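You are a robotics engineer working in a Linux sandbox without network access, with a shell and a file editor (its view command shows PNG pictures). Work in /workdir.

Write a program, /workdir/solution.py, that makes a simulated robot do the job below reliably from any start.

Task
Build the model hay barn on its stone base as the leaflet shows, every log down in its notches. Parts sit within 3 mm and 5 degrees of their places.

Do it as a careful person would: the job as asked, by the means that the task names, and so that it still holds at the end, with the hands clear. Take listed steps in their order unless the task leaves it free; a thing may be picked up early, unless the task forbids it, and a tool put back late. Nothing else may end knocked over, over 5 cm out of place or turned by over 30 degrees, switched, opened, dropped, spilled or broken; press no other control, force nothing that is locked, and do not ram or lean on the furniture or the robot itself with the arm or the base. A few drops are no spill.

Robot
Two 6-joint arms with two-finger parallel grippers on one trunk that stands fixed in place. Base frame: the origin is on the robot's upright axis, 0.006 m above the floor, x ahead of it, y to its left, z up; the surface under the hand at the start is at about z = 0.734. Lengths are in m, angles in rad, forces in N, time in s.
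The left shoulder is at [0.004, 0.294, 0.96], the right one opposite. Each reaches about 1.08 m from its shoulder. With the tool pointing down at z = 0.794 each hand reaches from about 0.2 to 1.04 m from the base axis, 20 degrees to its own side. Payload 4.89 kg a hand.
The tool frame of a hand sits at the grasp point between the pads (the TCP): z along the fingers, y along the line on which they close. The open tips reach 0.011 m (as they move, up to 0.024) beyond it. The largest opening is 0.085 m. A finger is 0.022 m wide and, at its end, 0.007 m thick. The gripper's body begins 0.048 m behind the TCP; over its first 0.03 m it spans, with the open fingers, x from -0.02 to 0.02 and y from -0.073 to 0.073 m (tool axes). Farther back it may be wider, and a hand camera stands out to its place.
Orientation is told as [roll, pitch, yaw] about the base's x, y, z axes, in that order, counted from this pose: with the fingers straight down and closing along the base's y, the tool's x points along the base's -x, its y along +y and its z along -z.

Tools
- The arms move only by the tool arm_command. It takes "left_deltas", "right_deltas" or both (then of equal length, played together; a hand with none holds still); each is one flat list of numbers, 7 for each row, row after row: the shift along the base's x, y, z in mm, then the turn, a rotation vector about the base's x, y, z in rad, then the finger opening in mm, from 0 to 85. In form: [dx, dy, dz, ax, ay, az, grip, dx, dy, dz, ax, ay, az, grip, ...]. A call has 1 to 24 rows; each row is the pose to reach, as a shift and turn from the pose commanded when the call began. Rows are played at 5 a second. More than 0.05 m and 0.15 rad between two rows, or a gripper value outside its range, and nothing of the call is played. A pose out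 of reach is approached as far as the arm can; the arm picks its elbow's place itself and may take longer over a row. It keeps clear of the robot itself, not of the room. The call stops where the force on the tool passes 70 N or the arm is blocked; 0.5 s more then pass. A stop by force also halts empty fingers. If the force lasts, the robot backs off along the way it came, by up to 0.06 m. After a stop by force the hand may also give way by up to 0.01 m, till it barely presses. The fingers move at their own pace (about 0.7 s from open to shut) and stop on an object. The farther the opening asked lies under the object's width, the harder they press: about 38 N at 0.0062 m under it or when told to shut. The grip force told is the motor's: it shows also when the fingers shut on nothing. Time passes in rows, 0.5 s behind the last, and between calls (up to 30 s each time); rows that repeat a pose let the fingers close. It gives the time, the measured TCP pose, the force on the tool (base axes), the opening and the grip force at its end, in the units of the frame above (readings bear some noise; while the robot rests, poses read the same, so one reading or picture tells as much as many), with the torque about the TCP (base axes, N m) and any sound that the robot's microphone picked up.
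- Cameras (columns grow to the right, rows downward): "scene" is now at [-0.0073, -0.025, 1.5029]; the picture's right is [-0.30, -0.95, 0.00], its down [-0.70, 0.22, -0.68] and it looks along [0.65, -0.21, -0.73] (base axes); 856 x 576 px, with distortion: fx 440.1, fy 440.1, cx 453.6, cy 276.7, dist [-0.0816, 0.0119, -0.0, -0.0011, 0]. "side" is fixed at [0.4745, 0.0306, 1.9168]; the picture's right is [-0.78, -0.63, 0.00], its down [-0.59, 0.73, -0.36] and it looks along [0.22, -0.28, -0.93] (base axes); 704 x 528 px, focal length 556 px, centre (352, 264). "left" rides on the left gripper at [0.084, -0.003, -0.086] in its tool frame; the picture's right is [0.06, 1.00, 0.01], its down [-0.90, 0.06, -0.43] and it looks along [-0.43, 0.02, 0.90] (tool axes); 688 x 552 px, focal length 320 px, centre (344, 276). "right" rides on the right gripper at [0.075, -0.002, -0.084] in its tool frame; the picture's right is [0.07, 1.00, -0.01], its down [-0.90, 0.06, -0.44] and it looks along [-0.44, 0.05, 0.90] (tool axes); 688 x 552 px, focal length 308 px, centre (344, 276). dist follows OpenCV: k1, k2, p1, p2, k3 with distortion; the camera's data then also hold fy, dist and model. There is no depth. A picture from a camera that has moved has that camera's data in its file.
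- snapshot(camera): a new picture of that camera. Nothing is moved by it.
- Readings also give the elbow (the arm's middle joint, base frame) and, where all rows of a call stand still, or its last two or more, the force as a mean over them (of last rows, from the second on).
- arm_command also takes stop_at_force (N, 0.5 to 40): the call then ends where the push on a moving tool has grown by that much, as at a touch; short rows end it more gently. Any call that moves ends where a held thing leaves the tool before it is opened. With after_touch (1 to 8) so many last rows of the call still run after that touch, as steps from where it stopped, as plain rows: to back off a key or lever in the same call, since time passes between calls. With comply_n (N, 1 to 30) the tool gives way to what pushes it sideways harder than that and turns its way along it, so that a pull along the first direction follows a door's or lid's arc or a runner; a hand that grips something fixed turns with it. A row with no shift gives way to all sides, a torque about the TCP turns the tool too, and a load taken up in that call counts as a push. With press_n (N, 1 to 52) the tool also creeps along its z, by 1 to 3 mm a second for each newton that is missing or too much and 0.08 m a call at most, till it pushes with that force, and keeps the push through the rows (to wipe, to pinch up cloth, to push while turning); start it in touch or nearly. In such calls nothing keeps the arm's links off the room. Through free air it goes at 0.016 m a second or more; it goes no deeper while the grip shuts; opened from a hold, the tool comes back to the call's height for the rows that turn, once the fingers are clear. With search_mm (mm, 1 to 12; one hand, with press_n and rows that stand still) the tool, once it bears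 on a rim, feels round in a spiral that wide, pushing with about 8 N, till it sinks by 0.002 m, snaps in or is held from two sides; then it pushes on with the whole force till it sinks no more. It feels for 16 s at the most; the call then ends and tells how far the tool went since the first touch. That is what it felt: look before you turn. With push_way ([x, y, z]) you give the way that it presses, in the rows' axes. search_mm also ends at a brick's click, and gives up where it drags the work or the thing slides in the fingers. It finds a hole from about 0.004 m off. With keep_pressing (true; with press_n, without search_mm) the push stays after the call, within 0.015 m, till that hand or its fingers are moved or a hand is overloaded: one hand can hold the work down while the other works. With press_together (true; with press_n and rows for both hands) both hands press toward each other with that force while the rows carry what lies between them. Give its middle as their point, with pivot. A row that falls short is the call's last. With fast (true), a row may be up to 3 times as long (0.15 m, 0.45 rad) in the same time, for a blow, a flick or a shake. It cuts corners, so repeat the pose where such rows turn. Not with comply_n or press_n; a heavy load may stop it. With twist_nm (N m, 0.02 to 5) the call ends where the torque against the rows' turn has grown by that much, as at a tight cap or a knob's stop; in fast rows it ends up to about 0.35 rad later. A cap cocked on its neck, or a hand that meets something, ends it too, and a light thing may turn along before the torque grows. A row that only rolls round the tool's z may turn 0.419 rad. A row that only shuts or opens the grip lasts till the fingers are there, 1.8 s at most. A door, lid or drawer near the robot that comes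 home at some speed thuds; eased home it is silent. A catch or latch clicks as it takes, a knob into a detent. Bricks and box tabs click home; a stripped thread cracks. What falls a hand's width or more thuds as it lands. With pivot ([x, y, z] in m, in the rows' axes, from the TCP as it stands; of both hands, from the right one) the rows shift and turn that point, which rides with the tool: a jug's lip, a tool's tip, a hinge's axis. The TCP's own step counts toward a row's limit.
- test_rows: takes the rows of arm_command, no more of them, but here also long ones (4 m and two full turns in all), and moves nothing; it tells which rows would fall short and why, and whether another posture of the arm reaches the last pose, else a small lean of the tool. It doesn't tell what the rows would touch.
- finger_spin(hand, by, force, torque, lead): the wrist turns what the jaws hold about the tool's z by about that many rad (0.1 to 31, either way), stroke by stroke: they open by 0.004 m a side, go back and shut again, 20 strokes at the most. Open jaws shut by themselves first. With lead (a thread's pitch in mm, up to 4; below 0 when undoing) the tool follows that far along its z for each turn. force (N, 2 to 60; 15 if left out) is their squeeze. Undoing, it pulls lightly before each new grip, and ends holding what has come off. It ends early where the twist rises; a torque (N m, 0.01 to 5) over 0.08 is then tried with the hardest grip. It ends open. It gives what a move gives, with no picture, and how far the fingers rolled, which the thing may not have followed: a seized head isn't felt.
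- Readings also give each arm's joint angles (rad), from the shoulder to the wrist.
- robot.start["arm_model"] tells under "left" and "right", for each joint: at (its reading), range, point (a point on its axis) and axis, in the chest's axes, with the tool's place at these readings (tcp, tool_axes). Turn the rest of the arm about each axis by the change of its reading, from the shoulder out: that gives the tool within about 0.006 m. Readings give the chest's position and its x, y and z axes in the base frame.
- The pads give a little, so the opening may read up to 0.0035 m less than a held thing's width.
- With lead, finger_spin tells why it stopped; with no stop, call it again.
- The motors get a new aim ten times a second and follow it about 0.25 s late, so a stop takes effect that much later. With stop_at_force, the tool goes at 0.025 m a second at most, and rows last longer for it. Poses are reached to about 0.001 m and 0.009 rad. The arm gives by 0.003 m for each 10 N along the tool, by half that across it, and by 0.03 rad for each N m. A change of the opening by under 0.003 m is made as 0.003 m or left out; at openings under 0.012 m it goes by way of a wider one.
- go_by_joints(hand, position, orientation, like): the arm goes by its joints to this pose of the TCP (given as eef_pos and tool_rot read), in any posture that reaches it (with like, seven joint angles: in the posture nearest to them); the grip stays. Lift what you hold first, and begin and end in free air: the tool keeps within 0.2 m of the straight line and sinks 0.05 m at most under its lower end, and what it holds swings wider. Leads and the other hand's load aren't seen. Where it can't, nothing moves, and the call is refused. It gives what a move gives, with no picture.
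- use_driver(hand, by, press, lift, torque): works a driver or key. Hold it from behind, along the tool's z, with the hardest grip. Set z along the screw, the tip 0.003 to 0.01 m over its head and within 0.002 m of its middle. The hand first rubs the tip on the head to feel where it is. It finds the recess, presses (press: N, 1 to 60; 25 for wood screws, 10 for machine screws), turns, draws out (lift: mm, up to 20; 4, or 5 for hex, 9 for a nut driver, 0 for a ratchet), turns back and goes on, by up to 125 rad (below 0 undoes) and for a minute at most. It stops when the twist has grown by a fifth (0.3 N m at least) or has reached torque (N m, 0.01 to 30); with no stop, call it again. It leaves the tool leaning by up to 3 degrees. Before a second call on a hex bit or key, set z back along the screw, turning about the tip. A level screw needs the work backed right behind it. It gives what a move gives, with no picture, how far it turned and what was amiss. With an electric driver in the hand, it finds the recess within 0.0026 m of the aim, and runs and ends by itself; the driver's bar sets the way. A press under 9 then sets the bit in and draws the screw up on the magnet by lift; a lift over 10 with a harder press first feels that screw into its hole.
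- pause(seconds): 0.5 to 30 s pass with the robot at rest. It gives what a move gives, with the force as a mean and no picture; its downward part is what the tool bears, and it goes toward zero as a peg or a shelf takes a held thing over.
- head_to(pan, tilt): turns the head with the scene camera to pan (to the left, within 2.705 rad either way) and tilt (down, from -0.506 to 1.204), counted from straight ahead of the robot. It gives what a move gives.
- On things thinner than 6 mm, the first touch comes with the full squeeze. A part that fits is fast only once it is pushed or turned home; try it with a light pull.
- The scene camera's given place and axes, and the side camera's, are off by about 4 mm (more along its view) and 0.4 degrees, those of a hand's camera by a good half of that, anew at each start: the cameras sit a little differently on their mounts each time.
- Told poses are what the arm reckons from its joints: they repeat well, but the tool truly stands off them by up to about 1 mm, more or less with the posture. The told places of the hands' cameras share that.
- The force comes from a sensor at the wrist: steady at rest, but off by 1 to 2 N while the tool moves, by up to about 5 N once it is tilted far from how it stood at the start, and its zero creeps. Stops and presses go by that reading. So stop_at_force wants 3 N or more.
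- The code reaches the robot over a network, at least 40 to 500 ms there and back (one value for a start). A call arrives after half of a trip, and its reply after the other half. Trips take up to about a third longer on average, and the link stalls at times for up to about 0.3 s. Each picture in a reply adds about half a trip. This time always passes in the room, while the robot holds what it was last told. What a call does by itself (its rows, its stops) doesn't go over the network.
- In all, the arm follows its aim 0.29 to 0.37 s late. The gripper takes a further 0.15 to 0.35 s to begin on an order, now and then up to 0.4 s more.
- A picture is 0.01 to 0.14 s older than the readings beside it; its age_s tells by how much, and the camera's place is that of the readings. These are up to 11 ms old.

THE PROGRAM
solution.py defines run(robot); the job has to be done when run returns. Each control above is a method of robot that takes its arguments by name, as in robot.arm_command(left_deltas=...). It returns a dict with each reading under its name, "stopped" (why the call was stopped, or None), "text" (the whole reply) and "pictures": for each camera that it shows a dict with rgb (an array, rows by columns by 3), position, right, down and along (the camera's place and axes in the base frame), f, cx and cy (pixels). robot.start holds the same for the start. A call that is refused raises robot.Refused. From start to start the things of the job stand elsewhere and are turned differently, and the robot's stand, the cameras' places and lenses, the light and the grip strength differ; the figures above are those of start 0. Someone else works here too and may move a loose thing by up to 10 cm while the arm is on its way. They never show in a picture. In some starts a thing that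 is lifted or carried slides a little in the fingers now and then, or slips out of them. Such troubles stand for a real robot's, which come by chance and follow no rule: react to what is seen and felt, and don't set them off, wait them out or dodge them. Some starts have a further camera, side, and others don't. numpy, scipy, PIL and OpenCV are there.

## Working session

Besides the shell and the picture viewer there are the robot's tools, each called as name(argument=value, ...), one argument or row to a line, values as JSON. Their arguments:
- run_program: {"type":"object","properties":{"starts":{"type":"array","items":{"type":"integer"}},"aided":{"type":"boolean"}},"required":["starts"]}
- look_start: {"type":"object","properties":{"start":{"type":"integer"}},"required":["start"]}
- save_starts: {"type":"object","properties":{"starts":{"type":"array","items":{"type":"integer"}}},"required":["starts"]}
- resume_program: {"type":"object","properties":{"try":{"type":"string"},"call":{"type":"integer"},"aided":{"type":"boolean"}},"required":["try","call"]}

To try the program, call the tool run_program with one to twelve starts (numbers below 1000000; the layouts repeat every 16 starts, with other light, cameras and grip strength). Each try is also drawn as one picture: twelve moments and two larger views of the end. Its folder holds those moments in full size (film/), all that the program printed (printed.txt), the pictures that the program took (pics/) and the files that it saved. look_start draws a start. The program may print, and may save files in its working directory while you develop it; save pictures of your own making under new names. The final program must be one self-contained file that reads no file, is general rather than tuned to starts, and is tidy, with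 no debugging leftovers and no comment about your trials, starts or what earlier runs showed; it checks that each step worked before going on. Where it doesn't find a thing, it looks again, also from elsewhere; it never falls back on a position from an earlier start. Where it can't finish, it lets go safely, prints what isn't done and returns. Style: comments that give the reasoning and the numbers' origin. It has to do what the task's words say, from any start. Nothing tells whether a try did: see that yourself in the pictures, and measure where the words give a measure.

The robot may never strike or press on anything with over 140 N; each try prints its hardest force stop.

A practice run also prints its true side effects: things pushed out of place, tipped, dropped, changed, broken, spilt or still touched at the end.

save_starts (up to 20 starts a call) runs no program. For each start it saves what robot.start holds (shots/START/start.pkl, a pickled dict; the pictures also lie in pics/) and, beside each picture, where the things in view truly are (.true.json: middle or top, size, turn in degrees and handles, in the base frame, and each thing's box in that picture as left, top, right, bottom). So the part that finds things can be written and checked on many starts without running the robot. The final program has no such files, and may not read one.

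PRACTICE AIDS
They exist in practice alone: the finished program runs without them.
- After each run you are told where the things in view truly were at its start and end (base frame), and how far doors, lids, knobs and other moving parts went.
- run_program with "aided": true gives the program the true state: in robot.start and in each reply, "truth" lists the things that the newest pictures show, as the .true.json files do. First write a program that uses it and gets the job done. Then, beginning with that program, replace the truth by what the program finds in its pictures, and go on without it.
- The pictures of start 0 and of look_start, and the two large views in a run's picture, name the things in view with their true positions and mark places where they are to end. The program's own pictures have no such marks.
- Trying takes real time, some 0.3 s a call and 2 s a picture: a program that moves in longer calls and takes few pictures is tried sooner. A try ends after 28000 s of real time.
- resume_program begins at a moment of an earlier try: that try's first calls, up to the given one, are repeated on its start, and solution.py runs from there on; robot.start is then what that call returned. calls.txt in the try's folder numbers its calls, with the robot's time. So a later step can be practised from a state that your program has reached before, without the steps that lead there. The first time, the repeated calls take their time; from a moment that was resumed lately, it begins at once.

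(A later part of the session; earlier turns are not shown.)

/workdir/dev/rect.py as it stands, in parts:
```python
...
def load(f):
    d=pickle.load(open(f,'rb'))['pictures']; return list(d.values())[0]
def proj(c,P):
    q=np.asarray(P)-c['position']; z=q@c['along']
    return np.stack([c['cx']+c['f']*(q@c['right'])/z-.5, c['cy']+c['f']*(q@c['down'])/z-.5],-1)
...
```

```bash
cd /workdir; mkdir -p src; cat > src/10_geometry.py <<'E'
import itertools
from functools import lru_cache

import cv2
import numpy as np
from numpy.linalg import inv, norm
from scipy.spatial import ConvexHull, cKDTree
from scipy.spatial.transform import Rotation

X, Y, Z = np.eye(3)
DEG = np.pi / 180


# --------------------------------------------------------------------------
# Poses and solids.  Lengths are in mm, angles in rad, poses 4 x 4 matrices.
# --------------------------------------------------------------------------

def pose(place=(0, 0, 0), turn=(0, 0, 0)):
    """The pose with this origin and this rotation vector."""
    T = np.eye(4)
    T[:3, :3] = cv2.Rodrigues(np.asarray(turn, float))[0]
    T[:3, 3] = place
    return T


def turned(axis, angle):
    return pose(turn=axis * angle)


def raised(T, height):
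    return pose(Z * height) @ T


def apply(T, points):
    return points @ T[:3, :3].T + T[:3, 3]


def turn_between(A, B):
    """Rotation vector (base axes) that turns pose A into pose B."""
    return Rotation.from_matrix(B[:3, :3] @ A[:3, :3].T).as_rotvec()


def unit(v):
    return v / (norm(v, axis=-1, keepdims=True) + 1e-12)


class Prism:
    """A convex polygon drawn out along the x, y or z axis (0, 1, 2)."""

    def __init__(self, axis, low, high, polygon, wooden=True):
        k = len(polygon)
        polygon = np.array(polygon, float)
        self.wooden = wooden
        self.corners = np.vstack([np.insert(polygon, axis, end, axis=1) for end in (low, high)])
        self.edges = [pair for i in range(k)
                      for pair in ((i, (i + 1) % k), (k + i, k + (i + 1) % k), (i, k + i))]
        faces = np.unique(ConvexHull(self.corners).equations.round(5) + 0.0, axis=0)
        # Repeating faces up to ten (an eight-sided log has most) lets prisms share one array.
        self.faces = np.resize(faces, (10, 4))


def block(xs, ys, zs, wooden=True):
    return Prism(0, *xs, [(ys[0], zs[0]), (ys[1], zs[0]), (ys[1], zs[1]), (ys[0], zs[1])], wooden)


class Shape:
    """A union of prisms, with sample points along the edges that the union really has."""

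    def __init__(self, name, prisms, spacing=3.0):
        self.name, self.prisms = name, prisms
        self.faces = np.array([p.faces for p in prisms])
        self.corners = np.vstack([p.corners for p in prisms])
        self.low, self.high = self.corners.min(0), self.corners.max(0)
        self.middle = (self.low + self.high) / 2
        self.radius = norm(self.high - self.middle)
        points, tangents = [], []
        for prism in prisms:
            for a, b in prism.corners[np.array(prism.edges)]:
                # Long edges get fewer samples per mm: the short ones alone fix a log lengthwise.
                length = norm(b - a)
                n = max(1, round(min(length, 20 + length / 3) / spacing))
                points.append(a + np.outer((np.arange(n) + 0.5) / n, b - a))
                tangents.append(np.tile(unit(b - a), (n, 1)))
        points, tangents = np.vstack(points), np.vstack(tangents)
        # A small ring round a seam lies half in the solid; round a true edge it doesn't.
        u = unit(np.cross(tangents, [0.31, 0.57, 0.76]))
        angles = np.arange(48) * np.pi / 24
        ring = (u[:, None] * np.cos(angles)[:, None]
                + np.cross(tangents, u)[:, None] * np.sin(angles)[:, None])
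        inside = self.distance((points[:, None] + 0.1 * ring).reshape(-1, 3)).reshape(-1, 48) < 1e-4
        share = inside.mean(1)
        keep = (abs(share - 0.5) > 0.07) & (share < 0.95)
        for _, twin in cKDTree(points).query_pairs(0.3):
            keep[twin] = False
        self.points, self.tangents = points[keep], tangents[keep]
        self.inward = unit((ring * inside[..., None]).sum(1))[keep]
        self.half_wedge = np.pi * share[keep]

    def distance(self, points):
        """How far points lie outside (a little too low near corners); negative inside."""
        heights = points @ self.faces[..., :3].reshape(-1, 3).T + self.faces[..., 3].ravel()
        return heights.reshape(len(points), len(self.faces), 10).max(2).min(1)

    def hides(self, eye, points):
        """Which points the solid hides from the eye (all in the shape's own frame)."""
        hidden = np.zeros(len(points), bool)
        rays = points - eye + 1e-9
        a, b = (self.low - eye) / rays, (self.high - eye) / rays
        near = np.flatnonzero(np.minimum(a, b).max(1) < np.minimum(np.maximum(a, b).min(1), 1))
        if len(near):
            # Shrunk by 0.1 mm, so that a face doesn't hide its own edges.
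            height = self.faces[..., :3] @ eye + self.faces[..., 3] + 0.1
            slope = (rays[near] @ self.faces[..., :3].reshape(-1, 3).T).reshape(len(near), -1, 10)
            t = -height / (slope + 1e-12)
            enter = np.where(slope < 0, t, 0).max(2)
            leave = np.where(slope >= 0, t, 1).min(2)
            hidden[near] = (enter < leave).any(1)
        return hidden


# --------------------------------------------------------------------------
# The kit.  Sizes are measured on the parts.  Each part has x along its length
# and z = 0 at its underside, and looks the same after half a turn about z.
# --------------------------------------------------------------------------

LOG = 22.0                       # width and height of a log
NOTCH_WIDTH, NOTCH_DEPTH = 23.6, 5.5
END_WALL, SIDE_WALL = 66.0, 44.0  # the walls' middle lines, from the barn's middle
PLATE_TOP, SILL_TOP = 12.0, 32.0
GABLE_TOP = 44.0
ROOF_SLOPE = 22 * DEG
EAVE = np.array([85.0, 14.5])    # on a gable: the corner between its slope and its hook
BOARD_TOP, POLE_TOP, POLE_WIDTH, PANEL_WIDTH = 5.0, 20.0, 12.0, 76.0
FLAT, POLE_HALF, HOOK = 7.0, 95.0, 9.0


def notched_bar(half_length, notch):
    """The stretches of a bar along x: (full ones, notched ones)."""
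    inner, outer = notch - NOTCH_WIDTH / 2, notch + NOTCH_WIDTH / 2
    return ([(-half_length, -outer), (-inner, inner), (outer, half_length)],
            [(-outer, -inner), (inner, outer)])


def log_shape(name, length, notch):
    h, flat = LOG / 2, FLAT
    octagon = np.array([(flat, -h), (h, -flat), (h, flat), (flat, h),
                        (-flat, h), (-h, flat), (-h, -flat), (-flat, -h)]) + (0, h)
    full, necks = notched_bar(length / 2, notch)
    return Shape(name, [Prism(0, *xs, octagon) for xs in full]
                 + [block(xs, (-h, h), (NOTCH_DEPTH, LOG - NOTCH_DEPTH)) for xs in necks])


def gable_shape():
    def slope(x):
        return EAVE[1] + (EAVE[0] - x) * np.tan(ROOF_SLOPE)

    n = NOTCH_WIDTH / 2
    up = np.array([np.sin(ROOF_SLOPE), np.cos(ROOF_SLOPE)])
    hook = EAVE + HOOK * up
    stretches = [(n, SIDE_WALL - n, 0), (SIDE_WALL - n, SIDE_WALL + n, NOTCH_DEPTH),
                 (SIDE_WALL + n, EAVE[0], 0)]
    half = [[(a, foot), (b, foot), (b, slope(b)), (a, slope(a))] for a, b, foot in stretches]
    half.append([(EAVE[0], 0), (95, 0), (95, slope(95) + HOOK / up[1]), hook, EAVE])
    h = LOG / 2
    return Shape("gable", [block((-n, n), (-h, h), (0, GABLE_TOP - NOTCH_DEPTH))]
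                 + [Prism(1, -h, h, np.array(p) * (side, 1)) for p in half for side in (-1, 1)])


def panel_shape():
    w, p = PANEL_WIDTH / 2, POLE_WIDTH / 2
    return Shape("roof panel", [block((-107.5, 107.5), (-w, w), (0, BOARD_TOP), wooden=False),
                                block((-POLE_HALF, POLE_HALF), (-p, p), (BOARD_TOP, POLE_TOP))])


def base_shape():
    full, notches = notched_bar(95, END_WALL)
    prisms = [block((-125, 125), (-90, 90), (0, PLATE_TOP), wooden=False)]
    for y in (-SIDE_WALL, SIDE_WALL):
        for stretches, top in ((full, SILL_TOP), (notches, SILL_TOP - NOTCH_DEPTH)):
            prisms += [block(xs, (y - LOG / 2, y + LOG / 2), (PLATE_TOP, top), wooden=False)
                       for xs in stretches]
    return Shape("stone base", prisms)


SHORT = log_shape("short log", 140, SIDE_WALL)
LONG = log_shape("long log", 190, END_WALL)
GABLE, PANEL, BASE = gable_shape(), panel_shape(), base_shape()


def tip_reach(opening):
    """How far the fingertips stand out beyond the TCP (felt on a table top)."""
    return float(np.interp(opening, [12, 22, 30, 40, 60, 85], [24.5, 24.2, 23.7, 22.5, 19, 11]))


@lru_cache(maxsize=None)
def hand_shape(opening):
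    """The gripper with its camera and wrist in the tool frame, from its outline in pictures."""
    gap, tip = opening / 2, tip_reach(opening)
    elbow = 62 + opening / 8
    prisms = [block((-16, 16), (-42, 42), (-100, -66)), block((-16, 16), (-24, 24), (-66, -48)),
              block((-38, 38), (-38, 38), (-200, -98)), block((-56, -28), (-18, 18), (-120, -80)),
              block((55, 102), (-18, 18), (-125, -82)), block((-52, 52), (-52, 52), (-300, -190))]
    for s in (-1, 1):
        def across(points):
            return np.array(points) * (s, 1)
        prisms += [
            block((-11, 11), (s * gap, s * (gap + 7.5)), (tip - 7, tip)),
            block((-11, 11), (s * gap, s * (gap + 13.5)), (tip - 39, tip - 7)),
            Prism(0, -14, 14, across([(gap, tip - 39), (gap + 14, tip - 39), (gap + 30, tip - 46),
                                      (gap + 32, tip - 60), (gap, tip - 60)])),
            Prism(0, -20, 20, across([(gap, tip - 60), (gap + 14, tip - 60), (20, -84), (6, -84)])),
            Prism(0, -12, 12, across([(gap + 18, tip - 50), (gap + 30, tip - 46),
                                      (elbow, tip - 97), (elbow - 12, tip - 103)]))]
    return Shape("hand", prisms, spacing=4.0)
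E
cat > src/20_vision.py <<'E'


# --------------------------------------------------------------------------
# Pictures, and fitting a shape's edges to them
# --------------------------------------------------------------------------

def camera_pose(picture):
    T = pose(np.asarray(picture["position"]) * 1000)
    axes = np.column_stack([picture[k] for k in ("right", "down", "along")])
    T[:3, :3] = Rotation.from_matrix(axes).as_matrix()
    return T


def sample(image, pixels):
    """The image at sub-pixel places (an array of shape rows x columns x 2)."""
    return cv2.remap(image, pixels.astype(np.float32), None, cv2.INTER_LINEAR,
                     borderMode=cv2.BORDER_REPLICATE)


class View:
    """A picture with its camera's pose; `clear` marks what the hand itself doesn't cover."""

    def __init__(self, picture, camera, white=(1, 1, 1), tool=None, opening=85):
        self.picture, self.camera, self.tool = picture, camera, tool
        self.rgb = (picture["rgb"] / np.asarray(white)).astype(np.float32)
        soft = cv2.GaussianBlur(self.rgb, (0, 0), 0.8)
        self.light = soft.mean(2)
        # Red minus blue over brightness hardly changes in shade: it is below 0 on
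        # the blue table, near 0 on stone, 0.2 on a gable and 0.35 on a log.
        self.warmth = (soft[..., 0] - soft[..., 2]) / (3 * self.light + 20)
        self.clear = np.ones(self.light.shape, bool)
        if tool is not None:
            cover = self.outline(hand_shape(round(opening)), tool)
            self.clear = cv2.dilate(cover.astype(np.uint8), np.ones((7, 7), np.uint8)) == 0

    def project(self, points):
        """Pixels of base-frame points; those behind the camera land far outside."""
        p = self.picture
        q = (points - self.camera[:3, 3]) @ self.camera[:3, :3]
        x, y = np.moveaxis(q[..., :2] / np.maximum(q[..., 2:], 1.0), -1, 0)
        if p.get("dist") is not None:
            k1, k2, p1, p2, k3 = p["dist"]
            r2 = np.minimum(x * x + y * y, 3.0)
            k = 1 + r2 * (k1 + r2 * (k2 + r2 * k3))
            x, y = (x * k + 2 * p1 * x * y + p2 * (r2 + 2 * x * x),
                    y * k + 2 * p2 * x * y + p1 * (r2 + 2 * y * y))
        return np.stack([p["cx"] - 0.5 + p["f"] * x, p["cy"] - 0.5 + p.get("fy", p["f"]) * y], -1)

    def shows(self, pixels, border=4):
        rows, columns = self.clear.shape
        u, v = np.moveaxis(np.rint(pixels).astype(int), -1, 0)
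        inside = (u >= border) & (u < columns - border) & (v >= border) & (v < rows - border)
        return inside & self.clear[v.clip(0, rows - 1), u.clip(0, columns - 1)]

    def outline(self, shape, T, only_wood=False):
        """Mask of the pixels that a shape covers."""
        mask = np.zeros(self.light.shape, np.uint8)
        for prism in shape.prisms:
            corners = apply(T, prism.corners)
            ahead = (corners - self.camera[:3, 3]) @ self.camera[:3, 2] > 5
            if ahead.all() and (prism.wooden or not only_wood):
                hull = cv2.convexHull(np.rint(self.project(corners) * 8).astype(np.int32))
                cv2.fillConvexPoly(mask, hull, 1, shift=3)
        return mask > 0

    def edges(self, shape, T, others=()):
        """The shape's edge samples in sight: their indices, pixels, image normals
        (pointing out of the solid) and whether the solid ends there as seen from here."""
        eye = self.camera[:3, 3]
        world = apply(T, shape.points)
        index = np.flatnonzero(self.shows(self.project(world)))
        for solid, place in [(shape, T), *others]:
            back = inv(place)
            index = index[~solid.hides(apply(back, eye), apply(back, world[index]))]
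        world = world[index]
        tangent, inward = shape.tangents[index] @ T[:3, :3].T, shape.inward[index] @ T[:3, :3].T
        pixels = self.project(world)
        normals = unit((self.project(world + tangent) - pixels)[:, ::-1] * (1, -1))
        normals *= np.where(((self.project(world + inward) - pixels) * normals).sum(1) > 0, -1, 1)[:, None]
        sideways = abs((unit(np.cross(world - eye, tangent)) * inward).sum(1))
        wedge = shape.half_wedge[index]
        rim = (wedge < np.pi / 2) & (sideways > np.sin(wedge - 0.04))
        # Edges under 3 px apart melt into one in the picture; the rim is then the one that shows.
        keep = np.ones(len(index), bool)
        if len(index) > 1:
            i, j = cKDTree(pixels).query_pairs(12, output_type="ndarray").T
            melt = ((abs(((pixels[i] - pixels[j]) * normals[i]).sum(1)) < 3)
                    & (abs((normals[i] * normals[j]).sum(1)) > 0.95)
                    & (norm(np.cross(world[i] - world[j], tangent[i]), axis=1) > 0.5))
            keep[np.concatenate([i[melt], j[melt]])] = False
        keep |= rim
        return index[keep], pixels[keep], normals[keep], rim[keep]

    def match(self, shape, T, reach, others=(), by_colour=False):
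        """Search `reach` pixels to each side of the shape's edges for the picture's edges.
        by_colour looks only for the warm-to-cool step at the rim, which shadows can't fake."""
        index, pixels, normals, rim = self.edges(shape, T, others)
        if by_colour:
            index, pixels, normals = index[rim], pixels[rim], normals[rim]
        if not len(index):
            return Match(self, np.zeros((0, 3)), np.zeros((0, 2)), np.zeros(0), np.zeros(0))
        steps = np.arange(-reach - 1, reach + 1.1, 0.5)
        line = pixels[:, None] + normals[:, None] * steps[:, None]
        along = (normals[:, ::-1] * (1, -1))[:, None]
        image = self.warmth if by_colour else self.rgb
        profile = np.mean([sample(image, line + k * along) for k in (-2, -1, 0, 1, 2)], 0)
        change = profile[:, :-2] - profile[:, 2:]
        # Scaled so that 1 is a plain edge, about ten times the cameras' grain.
        if by_colour:
            strength = np.maximum(change, 0) / 0.03
        else:
            strength = norm(change, axis=2) / (0.12 * profile.mean((1, 2))[:, None] + 4)
        left, mid, right = strength[:, :-2], strength[:, 1:-1], strength[:, 2:]
        steps = steps[2:-2]
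        peaks = np.where((mid >= left) & (mid > right), mid, 0)
        best = np.arange(len(index)), (peaks * np.exp(-(steps / reach) ** 2)).argmax(1)
        bend = np.maximum(2 * mid[best] - left[best] - right[best], 1e-6)
        offset = steps[best[1]] + (0.25 * (right[best] - left[best]) / bend).clip(-0.25, 0.25)
        weight = ((peaks[best] - 0.15) / 0.85).clip(0, 1)
        return Match(self, shape.points[index], normals, (pixels * normals).sum(1) + offset, weight)


class Match:
    """Edge samples of a shape, and the lines in one picture on which they were found."""

    def __init__(self, view, points, normals, levels, weight):
        self.view, self.points, self.normals = view, points, normals
        self.levels, self.weight = levels, weight

    def misses(self, T):
        return (self.view.project(apply(T, self.points)) * self.normals).sum(1) - self.levels


def solve(misses, weight, spread, cutoff, start=None):
    """Robust least squares for parameters that are known beforehand to within `spread`.
    Misses of over `cutoff` pixels count as the wrong edge."""
    spread = np.asarray(spread, float)
    x = np.zeros(len(spread)) if start is None else start / spread
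    for _ in range(3):
        r = misses(x * spread)
        J = np.column_stack([(misses((x + 1e-3 * e) * spread) - r) * 1e3 for e in np.eye(len(x))])
        # Neighbouring samples err alike, so each counts as if it were good to only 1 px.
        w = weight * np.maximum(1 - (r / cutoff) ** 2, 0) ** 2
        x = x - np.linalg.solve(J.T @ (J * w[:, None]) + np.eye(len(x)), J.T @ (w * r) + x)
    return x * spread


def nudged(T, x):
    return T @ pose(x[:3], x[3:6])


def fit(views, pieces, T, spread, others=(), colour_reach=(), reach=(3, 2)):
    """Fit the pose T of a rigid group of (shape, pose in the group) to the views.
    `spread` tells how well T is known: along and about its own x, y and z.
    Returns the pose and the share of the edges in sight that the pictures bear out."""
    x, support = np.zeros(6), 0.0
    for r, by_colour in [(r, True) for r in colour_reach] + [(r, False) for r in reach]:
        placed = [(shape, nudged(T, x) @ inner) for shape, inner in pieces]
        found = [(view.match(*placed[i], r, [*others, *placed[:i], *placed[i + 1:]], by_colour), inner)
                 for view in views for i, (_, inner) in enumerate(pieces)]
        weight = np.concatenate([m.weight for m, _ in found])
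        if len(weight) < 15:
            return T, 0.0

        def misses(x):
            moved = nudged(T, x)
            return np.concatenate([m.misses(moved @ inner) for m, inner in found])

        x = solve(misses, weight, spread, 1.2 * r if by_colour else 0.8 * r, x)
        support = float(np.mean((abs(misses(x)) < 0.9) * np.minimum(4 * weight, 1)))
    return nudged(T, x), support
E
cat > dev/dv.py <<'E'
import glob, json, pickle, sys, os, time
exec(''.join(open(f).read() for f in sorted(glob.glob('/workdir/src/*.py'))))
np.set_printoptions(precision=2,suppress=True,linewidth=170)
def loadpk(f):
    return list(pickle.load(open(f,'rb'))['pictures'].items())[0]
def loadpng(f):
    p=json.load(open(f[:-4]+'.json')); p['rgb']=cv2.imread(f)[...,::-1].copy(); return p
def toolT(d,h):
    T=pose(np.array(d[h+'_eef_pos'])*1000); T[:3,:3]=Rotation.from_euler('xyz',d[h+'_tool_rot']).as_matrix()@np.diag([-1.,1,-1]); return T
def mounts(s):
    d=pickle.load(open(f'/workdir/shots/{s}/start.pkl','rb'))
    return {h:inv(toolT(d,h))@camera_pose(d['pictures'][h]) for h in ('left','right')}
def mkview(p,mount,opening=85):
    C=camera_pose(p); return View(p,C,tool=C@inv(mount),opening=opening)
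def draw(view,items,scale=2,res=True):
    im=cv2.resize(view.picture['rgb'][...,::-1],None,fx=scale,fy=scale,interpolation=cv2.INTER_CUBIC)
    cs,_=cv2.findContours(cv2.resize((~view.clear).astype(np.uint8),None,fx=scale,fy=scale,interpolation=0),cv2.RETR_LIST,cv2.CHAIN_APPROX_SIMPLE)
    cv2.drawContours(im,cs,-1,(255,0,255),1)
    for i,(s,T) in enumerate(items):
        m=view.match(s,T,2,items[:i]+items[i+1:]); r=m.misses(T)
        for q,e,w in zip(view.project(apply(T,m.points)),r,m.weight):
            cv2.circle(im,tuple(np.rint(((q+.5)*scale-.5)*8).astype(int).tolist()),8 if scale>1 else 4,(255,128,0) if w<.1 else (0,255,0) if abs(e)<.9 else (0,0,255),-1,cv2.LINE_AA,3)
    return im
def flatpose(x,y,z,yaw): return pose((x,y,z),Z*yaw*DEG)
def desc(T): return np.r_[T[:3,3],Rotation.from_matrix(T[:3,:3]).as_euler('xyz',degrees=True)]
E
cat > dev/t2.py <<'E'
exec(open('/workdir/dev/dv.py').read())
M0=mounts(0);M16=mounts(16)
def V(run,n,M,op=85):
    h,p=loadpk(f'runs/{run}/{n}.pkl'); return mkview(p,M[h],op)
a,b,c='002_start0','003_start0','005_start16'
sets={'short':([V(a,f'log{i}',M0) for i in range(3)]+[V(b,'pre',M0,36)],flatpose(670,-330,734,15)),
'long':([V(a,f'log{i}',M0) for i in (1,2,3,4)],flatpose(783,-257,734,93)),
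'gable':([V(a,f'gab{i}',M0) for i in range(6)],flatpose(652,162,734,7)),
'panel':([V(c,n,M16) for n in ('roofend','roofside','rooftop')],flatpose(889,70,734,96)),
'base':([V(c,f'cal{i}',M16) for i in range(7)],flatpose(599,-148,734,135))}
sh={'short':SHORT,'long':LONG,'gable':GABLE,'panel':PANEL,'base':BASE}
if __name__=='__main__':
  ims=[]
  for k,(vs,T) in sets.items():
    for i,v in enumerate(vs):
        t=time.time();F,s=fit([v],[(sh[k],np.eye(4))],T,[5,5,3,.01,.01,.05],colour_reach=(8,4) if k!='base' else (),reach=(3,2,2) if k!='base' else (8,5,3,2,2))
        print(k,i,desc(inv(T)@F),round(s,2),round(time.time()-t,2))
        if (k,i) in (('short',3),('gable',0),('panel',0),('panel',1),('base',3),('base',1)): ims.append(draw(v,[(sh[k],F)])[150:850,280:1130])
  cv2.imwrite('v/a.png',np.vstack([np.hstack(ims[i:i+2]) for i in (0,2,4)]))
E
python3 dev/t2.py
```

```text
short 0 [ 0.95 -0.45 -1.4   0.06  0.62 -0.22] 0.88 0.02
short 1 [ 0.7   0.12 -1.82  0.11  0.36 -0.11] 0.85 0.02
short 2 [ 0.61 -0.65 -1.4   0.04 -0.16 -0.23] 0.9 0.02
short 3 [ 1.11 -0.54 -0.83 -0.03  0.33 -0.24] 0.85 0.02
long 0 [ 0.64 -0.36 -0.85  0.03 -0.69  0.22] 0.72 0.02
long 1 [ 0.3  -1.56 -2.21  0.29  0.04 -0.37] 0.74 0.02
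long 2 [ 0.38 -0.64 -1.65 -0.2   0.13 -0.48] 0.85 0.02
long 3 [-0.    0.43 -1.54  0.07 -0.03 -0.42] 0.92 0.02
gable 0 [ 1.2   0.26 -0.1  -0.21  0.24 -0.15] 0.85 0.03
gable 1 [ 1.21 -0.42  0.21 -0.6   0.2  -0.26] 0.89 0.02
gable 2 [ 1.13  0.19  0.05 -0.26  0.23 -0.11] 0.97 0.02
gable 3 [ 0.93  0.23  0.44 -0.17  0.19 -0.06] 0.99 0.02
gable 4 [-0.71  1.65  0.53  0.07  0.04 -0.05] 1.0 0.02
gable 5 [-0.91  1.62  0.06 -0.08 -0.28 -0.09] 0.99 0.02
panel 0 [ 1.34  0.31 -3.46 -1.27 -0.49  0.18] 0.7 0.01
panel 1 [ 1.32 -0.48 -1.88  0.06  0.24 -0.23] 0.69 0.01
panel 2 [-0.41  0.95 -2.08 -0.61 -0.02 -0.01] 0.88 0.01
base 0 [-2.29 -2.74 -3.75  0.58 -0.06  0.49] 0.71 0.03
base 1 [ 2.02 -3.29 -2.49  0.34 -0.45  0.53] 0.67 0.03
base 2 [ 3.7  -3.27 -1.28  0.31 -0.29  0.55] 0.77 0.03
base 3 [ 2.76 -1.09 -3.1  -0.43  0.35  0.37] 0.61 0.03
base 4 [ 3.16  1.88 -1.52 -0.88  0.04  0.53] 0.64 0.03
base 5 [-1.78  2.85 -2.24  0.43  0.5   0.59] 0.65 0.03
base 6 [-2.95  3.18 -1.96  0.17  0.62  0.57] 0.72 0.03
```

View /workdir/v/a.png

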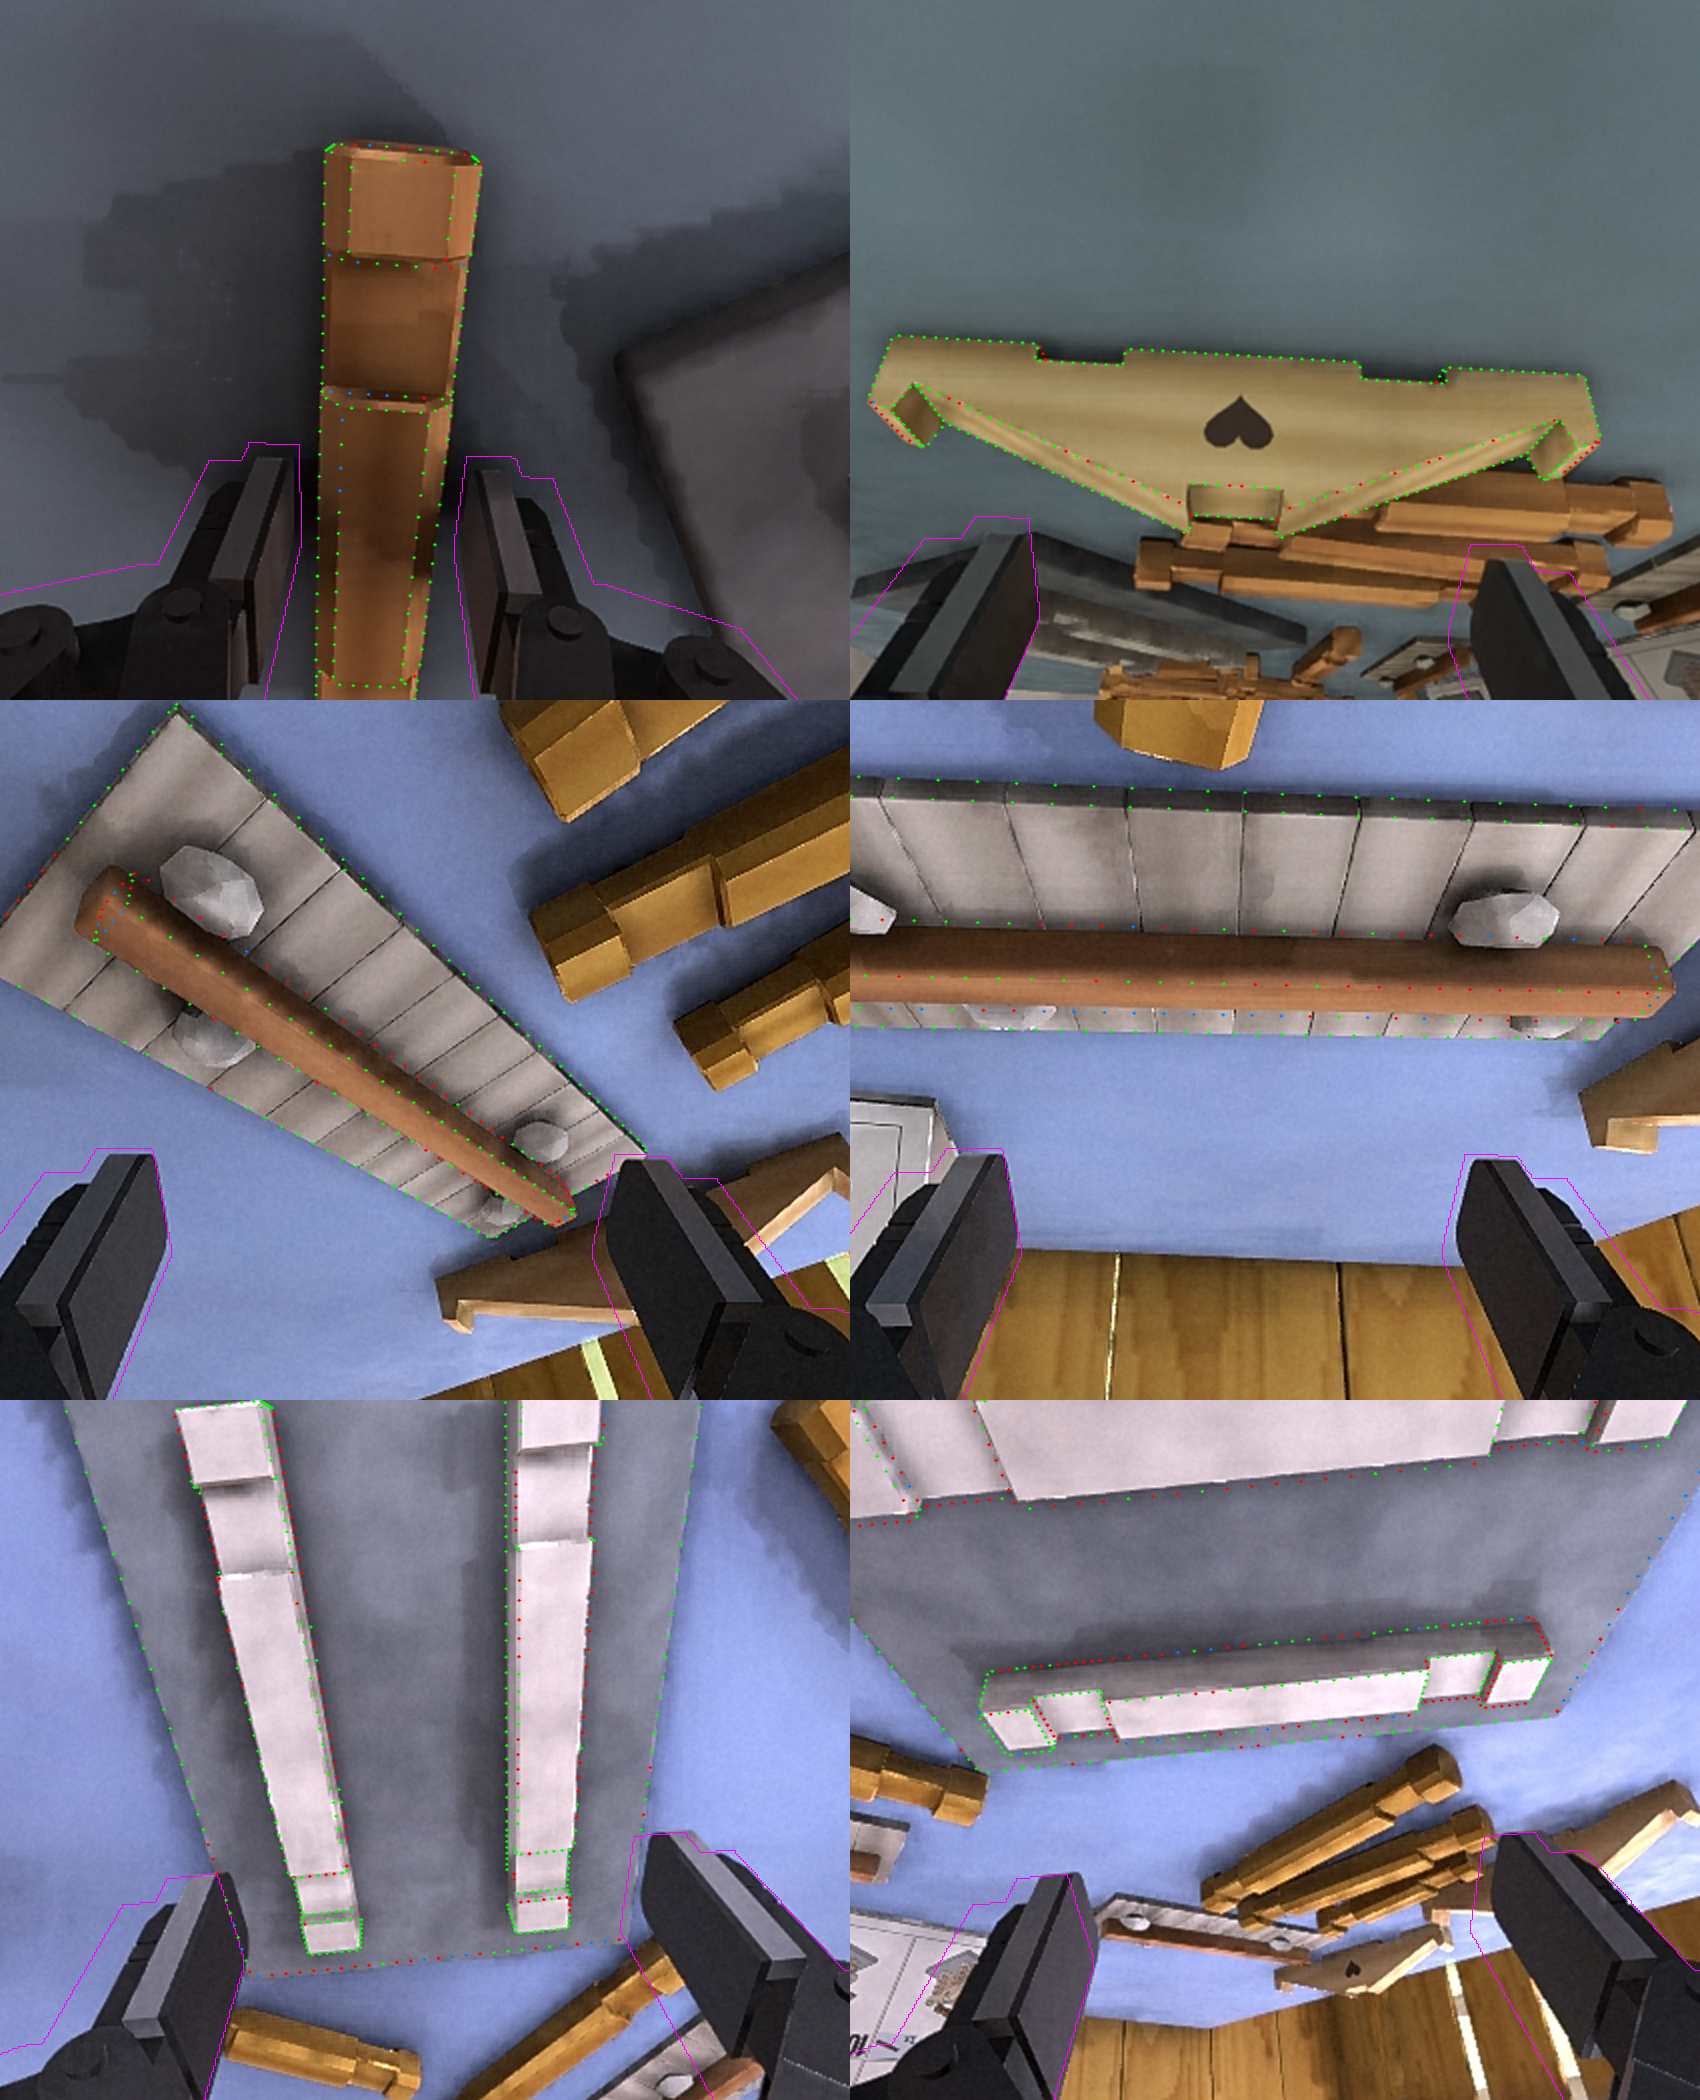

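```bash
cd /workdir; cat > dev/t3.py <<'E'
__name__='x'
exec(open('/workdir/dev/t2.py').read())
def edge_report(shape,vs,T,col,reach=4):
    acc={}
    for v in vs:
        F,s=fit([v],[(shape,np.eye(4))],T,[5,5,5,.01,.01,.05],colour_reach=(8,4) if col else (),reach=(3,3,2) if col else (10,8,5,3,2,2))
        print('  ',desc(inv(T)@F),round(s,2))
        idx,px,n,rim=v.edges(shape,F); m=v.match(shape,F,reach); r=m.misses(F)
        J=np.stack([m.misses(F@pose(e*.01))-r for e in np.eye(3)],1)/.01
        for i,j,rr,w in zip(idx,J,r,m.weight):
            p=shape.points[i];t=shape.tangents[i];sg=np.array([np.sign(p[0]+1e-6),np.sign(p[1]+1e-6),1]);p=p*sg;t=t*sg
            t=t*np.sign(t[np.argmax(abs(t)+[.01,.005,0])])
            key=(tuple(np.round(t,1).tolist()),tuple(np.round(p-t*(p@t),1).tolist()))
            acc.setdefault(key,[]).append((*(j*sg),rr,w))
    for k in sorted(acc):
        a=np.array(acc[k]);J,r,w=a[:,:3],a[:,3],a[:,4]
        if w.sum()<15: continue
        x=np.zeros(3)
        for it in range(10):
            ww=w/(1+((r+J@x)/.6)**2)
            x=-np.linalg.solve(J.T@(J*ww[:,None])+2*np.eye(3),J.T@(ww*r))
        print(k,len(a),int(w.sum()),x,'rms',round(float(np.median(abs(r+J@x))),2))
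edge_report(SHORT,*sets['short'],True)
edge_report(BASE,*sets['base'],False)
POLE_HALF=100;BOARD_TOP=4
edge_report(panel_shape(),*sets['panel'],True,6)
E
python3 dev/t3.py
```

```text
   [ 1.   -0.46 -1.5   0.04  0.61 -0.22] 0.88
   [ 0.61  0.16 -1.87  0.13  0.19 -0.2 ] 0.84
   [ 0.63 -0.65 -1.52  0.05 -0.1  -0.23] 0.92
   [ 1.   -0.54 -0.74 -0.03  0.36 -0.24] 0.82
((-0.0, 0.0, 1.0), (70.0, 11.0, 0.0)) 31 31 [-0.05 -0.12 -0.  ] rms 0.17
((-0.0, 0.7, -0.7), (32.2, 14.5, 14.5)) 28 27 [-0.15 -0.13 -0.13] rms 0.5
((0.0, 0.7, -0.7), (55.8, 14.5, 14.5)) 28 27 [0.99 0.08 0.08] rms 0.66
((-0.0, 0.7, -0.7), (70.0, 14.5, 14.5)) 25 24 [-0.24 -0.03 -0.03] rms 0.14
((0.0, 1.0, -0.0), (32.2, 0.0, 22.0)) 36 33 [-0.1   0.   -0.23] rms 0.58
((-0.0, 1.0, -0.0), (55.8, 0.0, 16.5)) 40 39 [ 0.38  0.   -0.3 ] rms 0.21
((0.0, 1.0, -0.0), (55.8, 0.0, 22.0)) 38 37 [ 0.2   0.   -0.91] rms 0.53
((-0.0, 1.0, -0.0), (70.0, 0.0, 22.0)) 28 28 [ 0.22  0.   -0.21] rms 0.26
((1.0, -0.0, -0.0), (0.0, 7.0, 22.0)) 170 157 [0.   0.04 0.17] rms 0.19
((1.0, 0.0, -0.0), (0.0, 11.0, 4.0)) 24 24 [-0.    0.16 -0.07] rms 0.17
((1.0, 0.0, -0.0), (0.0, 11.0, 5.5)) 16 16 [-0.   -0.19  0.09] rms 0.12
((1.0, -0.0, -0.0), (0.0, 11.0, 16.5)) 121 121 [ 0.    0.06 -0.56] rms 0.18
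((1.0, -0.0, -0.0), (0.0, 11.0, 18.0)) 178 178 [0.   0.1  0.06] rms 0.15
   [-2.29 -2.73 -3.79  0.54 -0.06  0.5 ] 0.72
   [ 2.   -3.3  -2.48  0.38 -0.46  0.51] 0.69
   [ 3.7  -3.27 -1.29  0.3  -0.29  0.55] 0.76
   [ 3.48 -1.65 -3.98 -0.75  0.2   0.42] 0.59
   [ 3.2   1.88 -1.57 -0.86  0.06  0.53] 0.62
   [-1.79  2.86 -2.25  0.4   0.49  0.58] 0.65
   [-2.95  3.18 -1.96  0.17  0.62  0.57] 0.72
((0.0, -0.0, 1.0), (54.2, 33.0, 0.0)) 44 42 [ 0.1   0.03 -0.  ] rms 0.86
((0.0, 0.0, 1.0), (54.2, 55.0, 0.0)) 20 18 [ 0.13  0.23 -0.  ] rms 1.36
((-0.0, -0.0, 1.0), (77.8, 33.0, 0.0)) 40 39 [-0.29  0.22  0.  ] rms 0.75
((-0.0, 0.0, 1.0), (77.8, 55.0, 0.0)) 48 47 [0.25 0.14 0.  ] rms 0.62
((0.0, -0.0, 1.0), (95.0, 33.0, 0.0)) 154 149 [ 0.19  0.24 -0.  ] rms 0.33
((0.0, 0.0, 1.0), (95.0, 55.0, 0.0)) 42 34 [ 0.31 -0.18  0.  ] rms 0.29
((-0.0, 1.0, 0.0), (54.2, 0.0, 32.0)) 168 161 [-0.03 -0.   -0.69] rms 0.32
((-0.0, 1.0, 0.0), (77.8, 0.0, 26.5)) 128 122 [ 0.07 -0.    0.08] rms 0.37
((-0.0, 1.0, 0.0), (77.8, 0.0, 32.0)) 138 137 [-0.07  0.    0.86] rms 0.81
((-0.0, 1.0, 0.0), (95.0, 0.0, 32.0)) 187 187 [-0.05  0.   -0.36] rms 0.41
((0.0, 1.0, -0.0), (125.0, 0.0, 12.0)) 279 244 [-0.69  0.    2.71] rms 0.6
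((1.0, -0.0, -0.0), (0.0, 33.0, 12.0)) 422 413 [0.   0.3  1.85] rms 0.3
((1.0, 0.0, -0.0), (0.0, 33.0, 26.5)) 132 131 [-0.    0.29 -0.32] rms 0.39
((1.0, 0.0, -0.0), (0.0, 33.0, 32.0)) 355 354 [-0.    0.38 -0.52] rms 0.57
((1.0, 0.0, -0.0), (0.0, 55.0, 12.0)) 84 84 [-0.   -0.31 -0.88] rms 0.1
((1.0, -0.0, -0.0), (0.0, 55.0, 26.5)) 196 196 [-0.   -0.27 -0.72] rms 0.59
((1.0, 0.0, -0.0), (0.0, 55.0, 32.0)) 397 396 [-0.   -0.29 -0.76] rms 0.51
((1.0, -0.0, -0.0), (0.0, 90.0, 12.0)) 364 335 [-0.    0.06  0.44] rms 0.33
   [ 1.73  0.11 -3.32 -2.16 -0.15 -0.03] 0.76
   [ 1.2  -2.21 -3.17 -1.86  0.31 -0.22] 0.69
   [-0.45  0.97 -1.12 -0.74 -0.06  0.  ] 0.86
((-0.0, 0.0, 1.0), (100.0, 6.0, 0.0)) 35 34 [ 0.48 -0.6   0.  ] rms 0.33
((0.0, 1.0, -0.0), (100.0, 0.0, 20.0)) 24 23 [ 0.09 -0.   -0.47] rms 0.33
((0.0, 1.0, -0.0), (107.5, 0.0, 0.0)) 15 15 [-0.26  0.    0.04] rms 0.25
((-0.0, 1.0, -0.0), (107.5, 0.0, 4.0)) 41 39 [0.26 0.   0.46] rms 1.38
((1.0, -0.0, -0.0), (0.0, 6.0, 4.0)) 58 55 [ 0.   -1.08  1.48] rms 0.31
((1.0, -0.0, -0.0), (0.0, 6.0, 20.0)) 174 173 [ 0.   -0.35 -0.55] rms 0.5
((1.0, -0.0, -0.0), (0.0, 38.0, 0.0)) 62 61 [ 0.   -1.35 -1.63] rms 0.97
((1.0, 0.0, -0.0), (0.0, 38.0, 4.0)) 154 153 [ 0.   -0.39  0.84] rms 0.49
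```

```bash
cd /workdir; python3 - <<'E'
exec(open('/workdir/dev/dv.py').read())
import collections
c=collections.Counter()
for s in range(16):
    seen=set()
    for f in glob.glob(f'shots/{s}/pics/*.true.json'):
        for t in json.load(open(f))['things']: seen.add((t['name'],round((t['foot_top_z'][1]-t['foot_top_z'][0])*1000),tuple(t['size'])))
    c.update(seen)
print(c)
def crop(f,x0,y0,w=110,h=130,s=4): return cv2.resize(loadpk('runs/'+f+'.pkl')[1]['rgb'][y0:y0+h,x0:x0+w,::-1],None,fx=s,fy=s,interpolation=cv2.INTER_CUBIC)
a=[crop('003_start0/held',285,140),crop('002_start0/log1',10,155),crop('005_start16/roofend',390,110)]
b=[crop('002_start0/log0',490,190),crop('002_start0/log4',470,40),crop('003_start0/baseside',40,230)]
cv2.imwrite('v/a.png',np.vstack([np.hstack(a),np.hstack(b)]))
E
```

```text
Counter({('long log', 22, (0.19, 0.022, 0.022)): 16, ('short log', 22, (0.14, 0.022, 0.022)): 16, ('roof panel', 20, (0.215, 0.076, 0.02)): 16, ('gable', 44, (0.19, 0.022, 0.044)): 14, ('barn base', 32, (0.25, 0.18, 0.032)): 14, ('barn base', 33, (0.25, 0.18, 0.032)): 2, ('gable', 45, (0.19, 0.022, 0.044)): 2})
```

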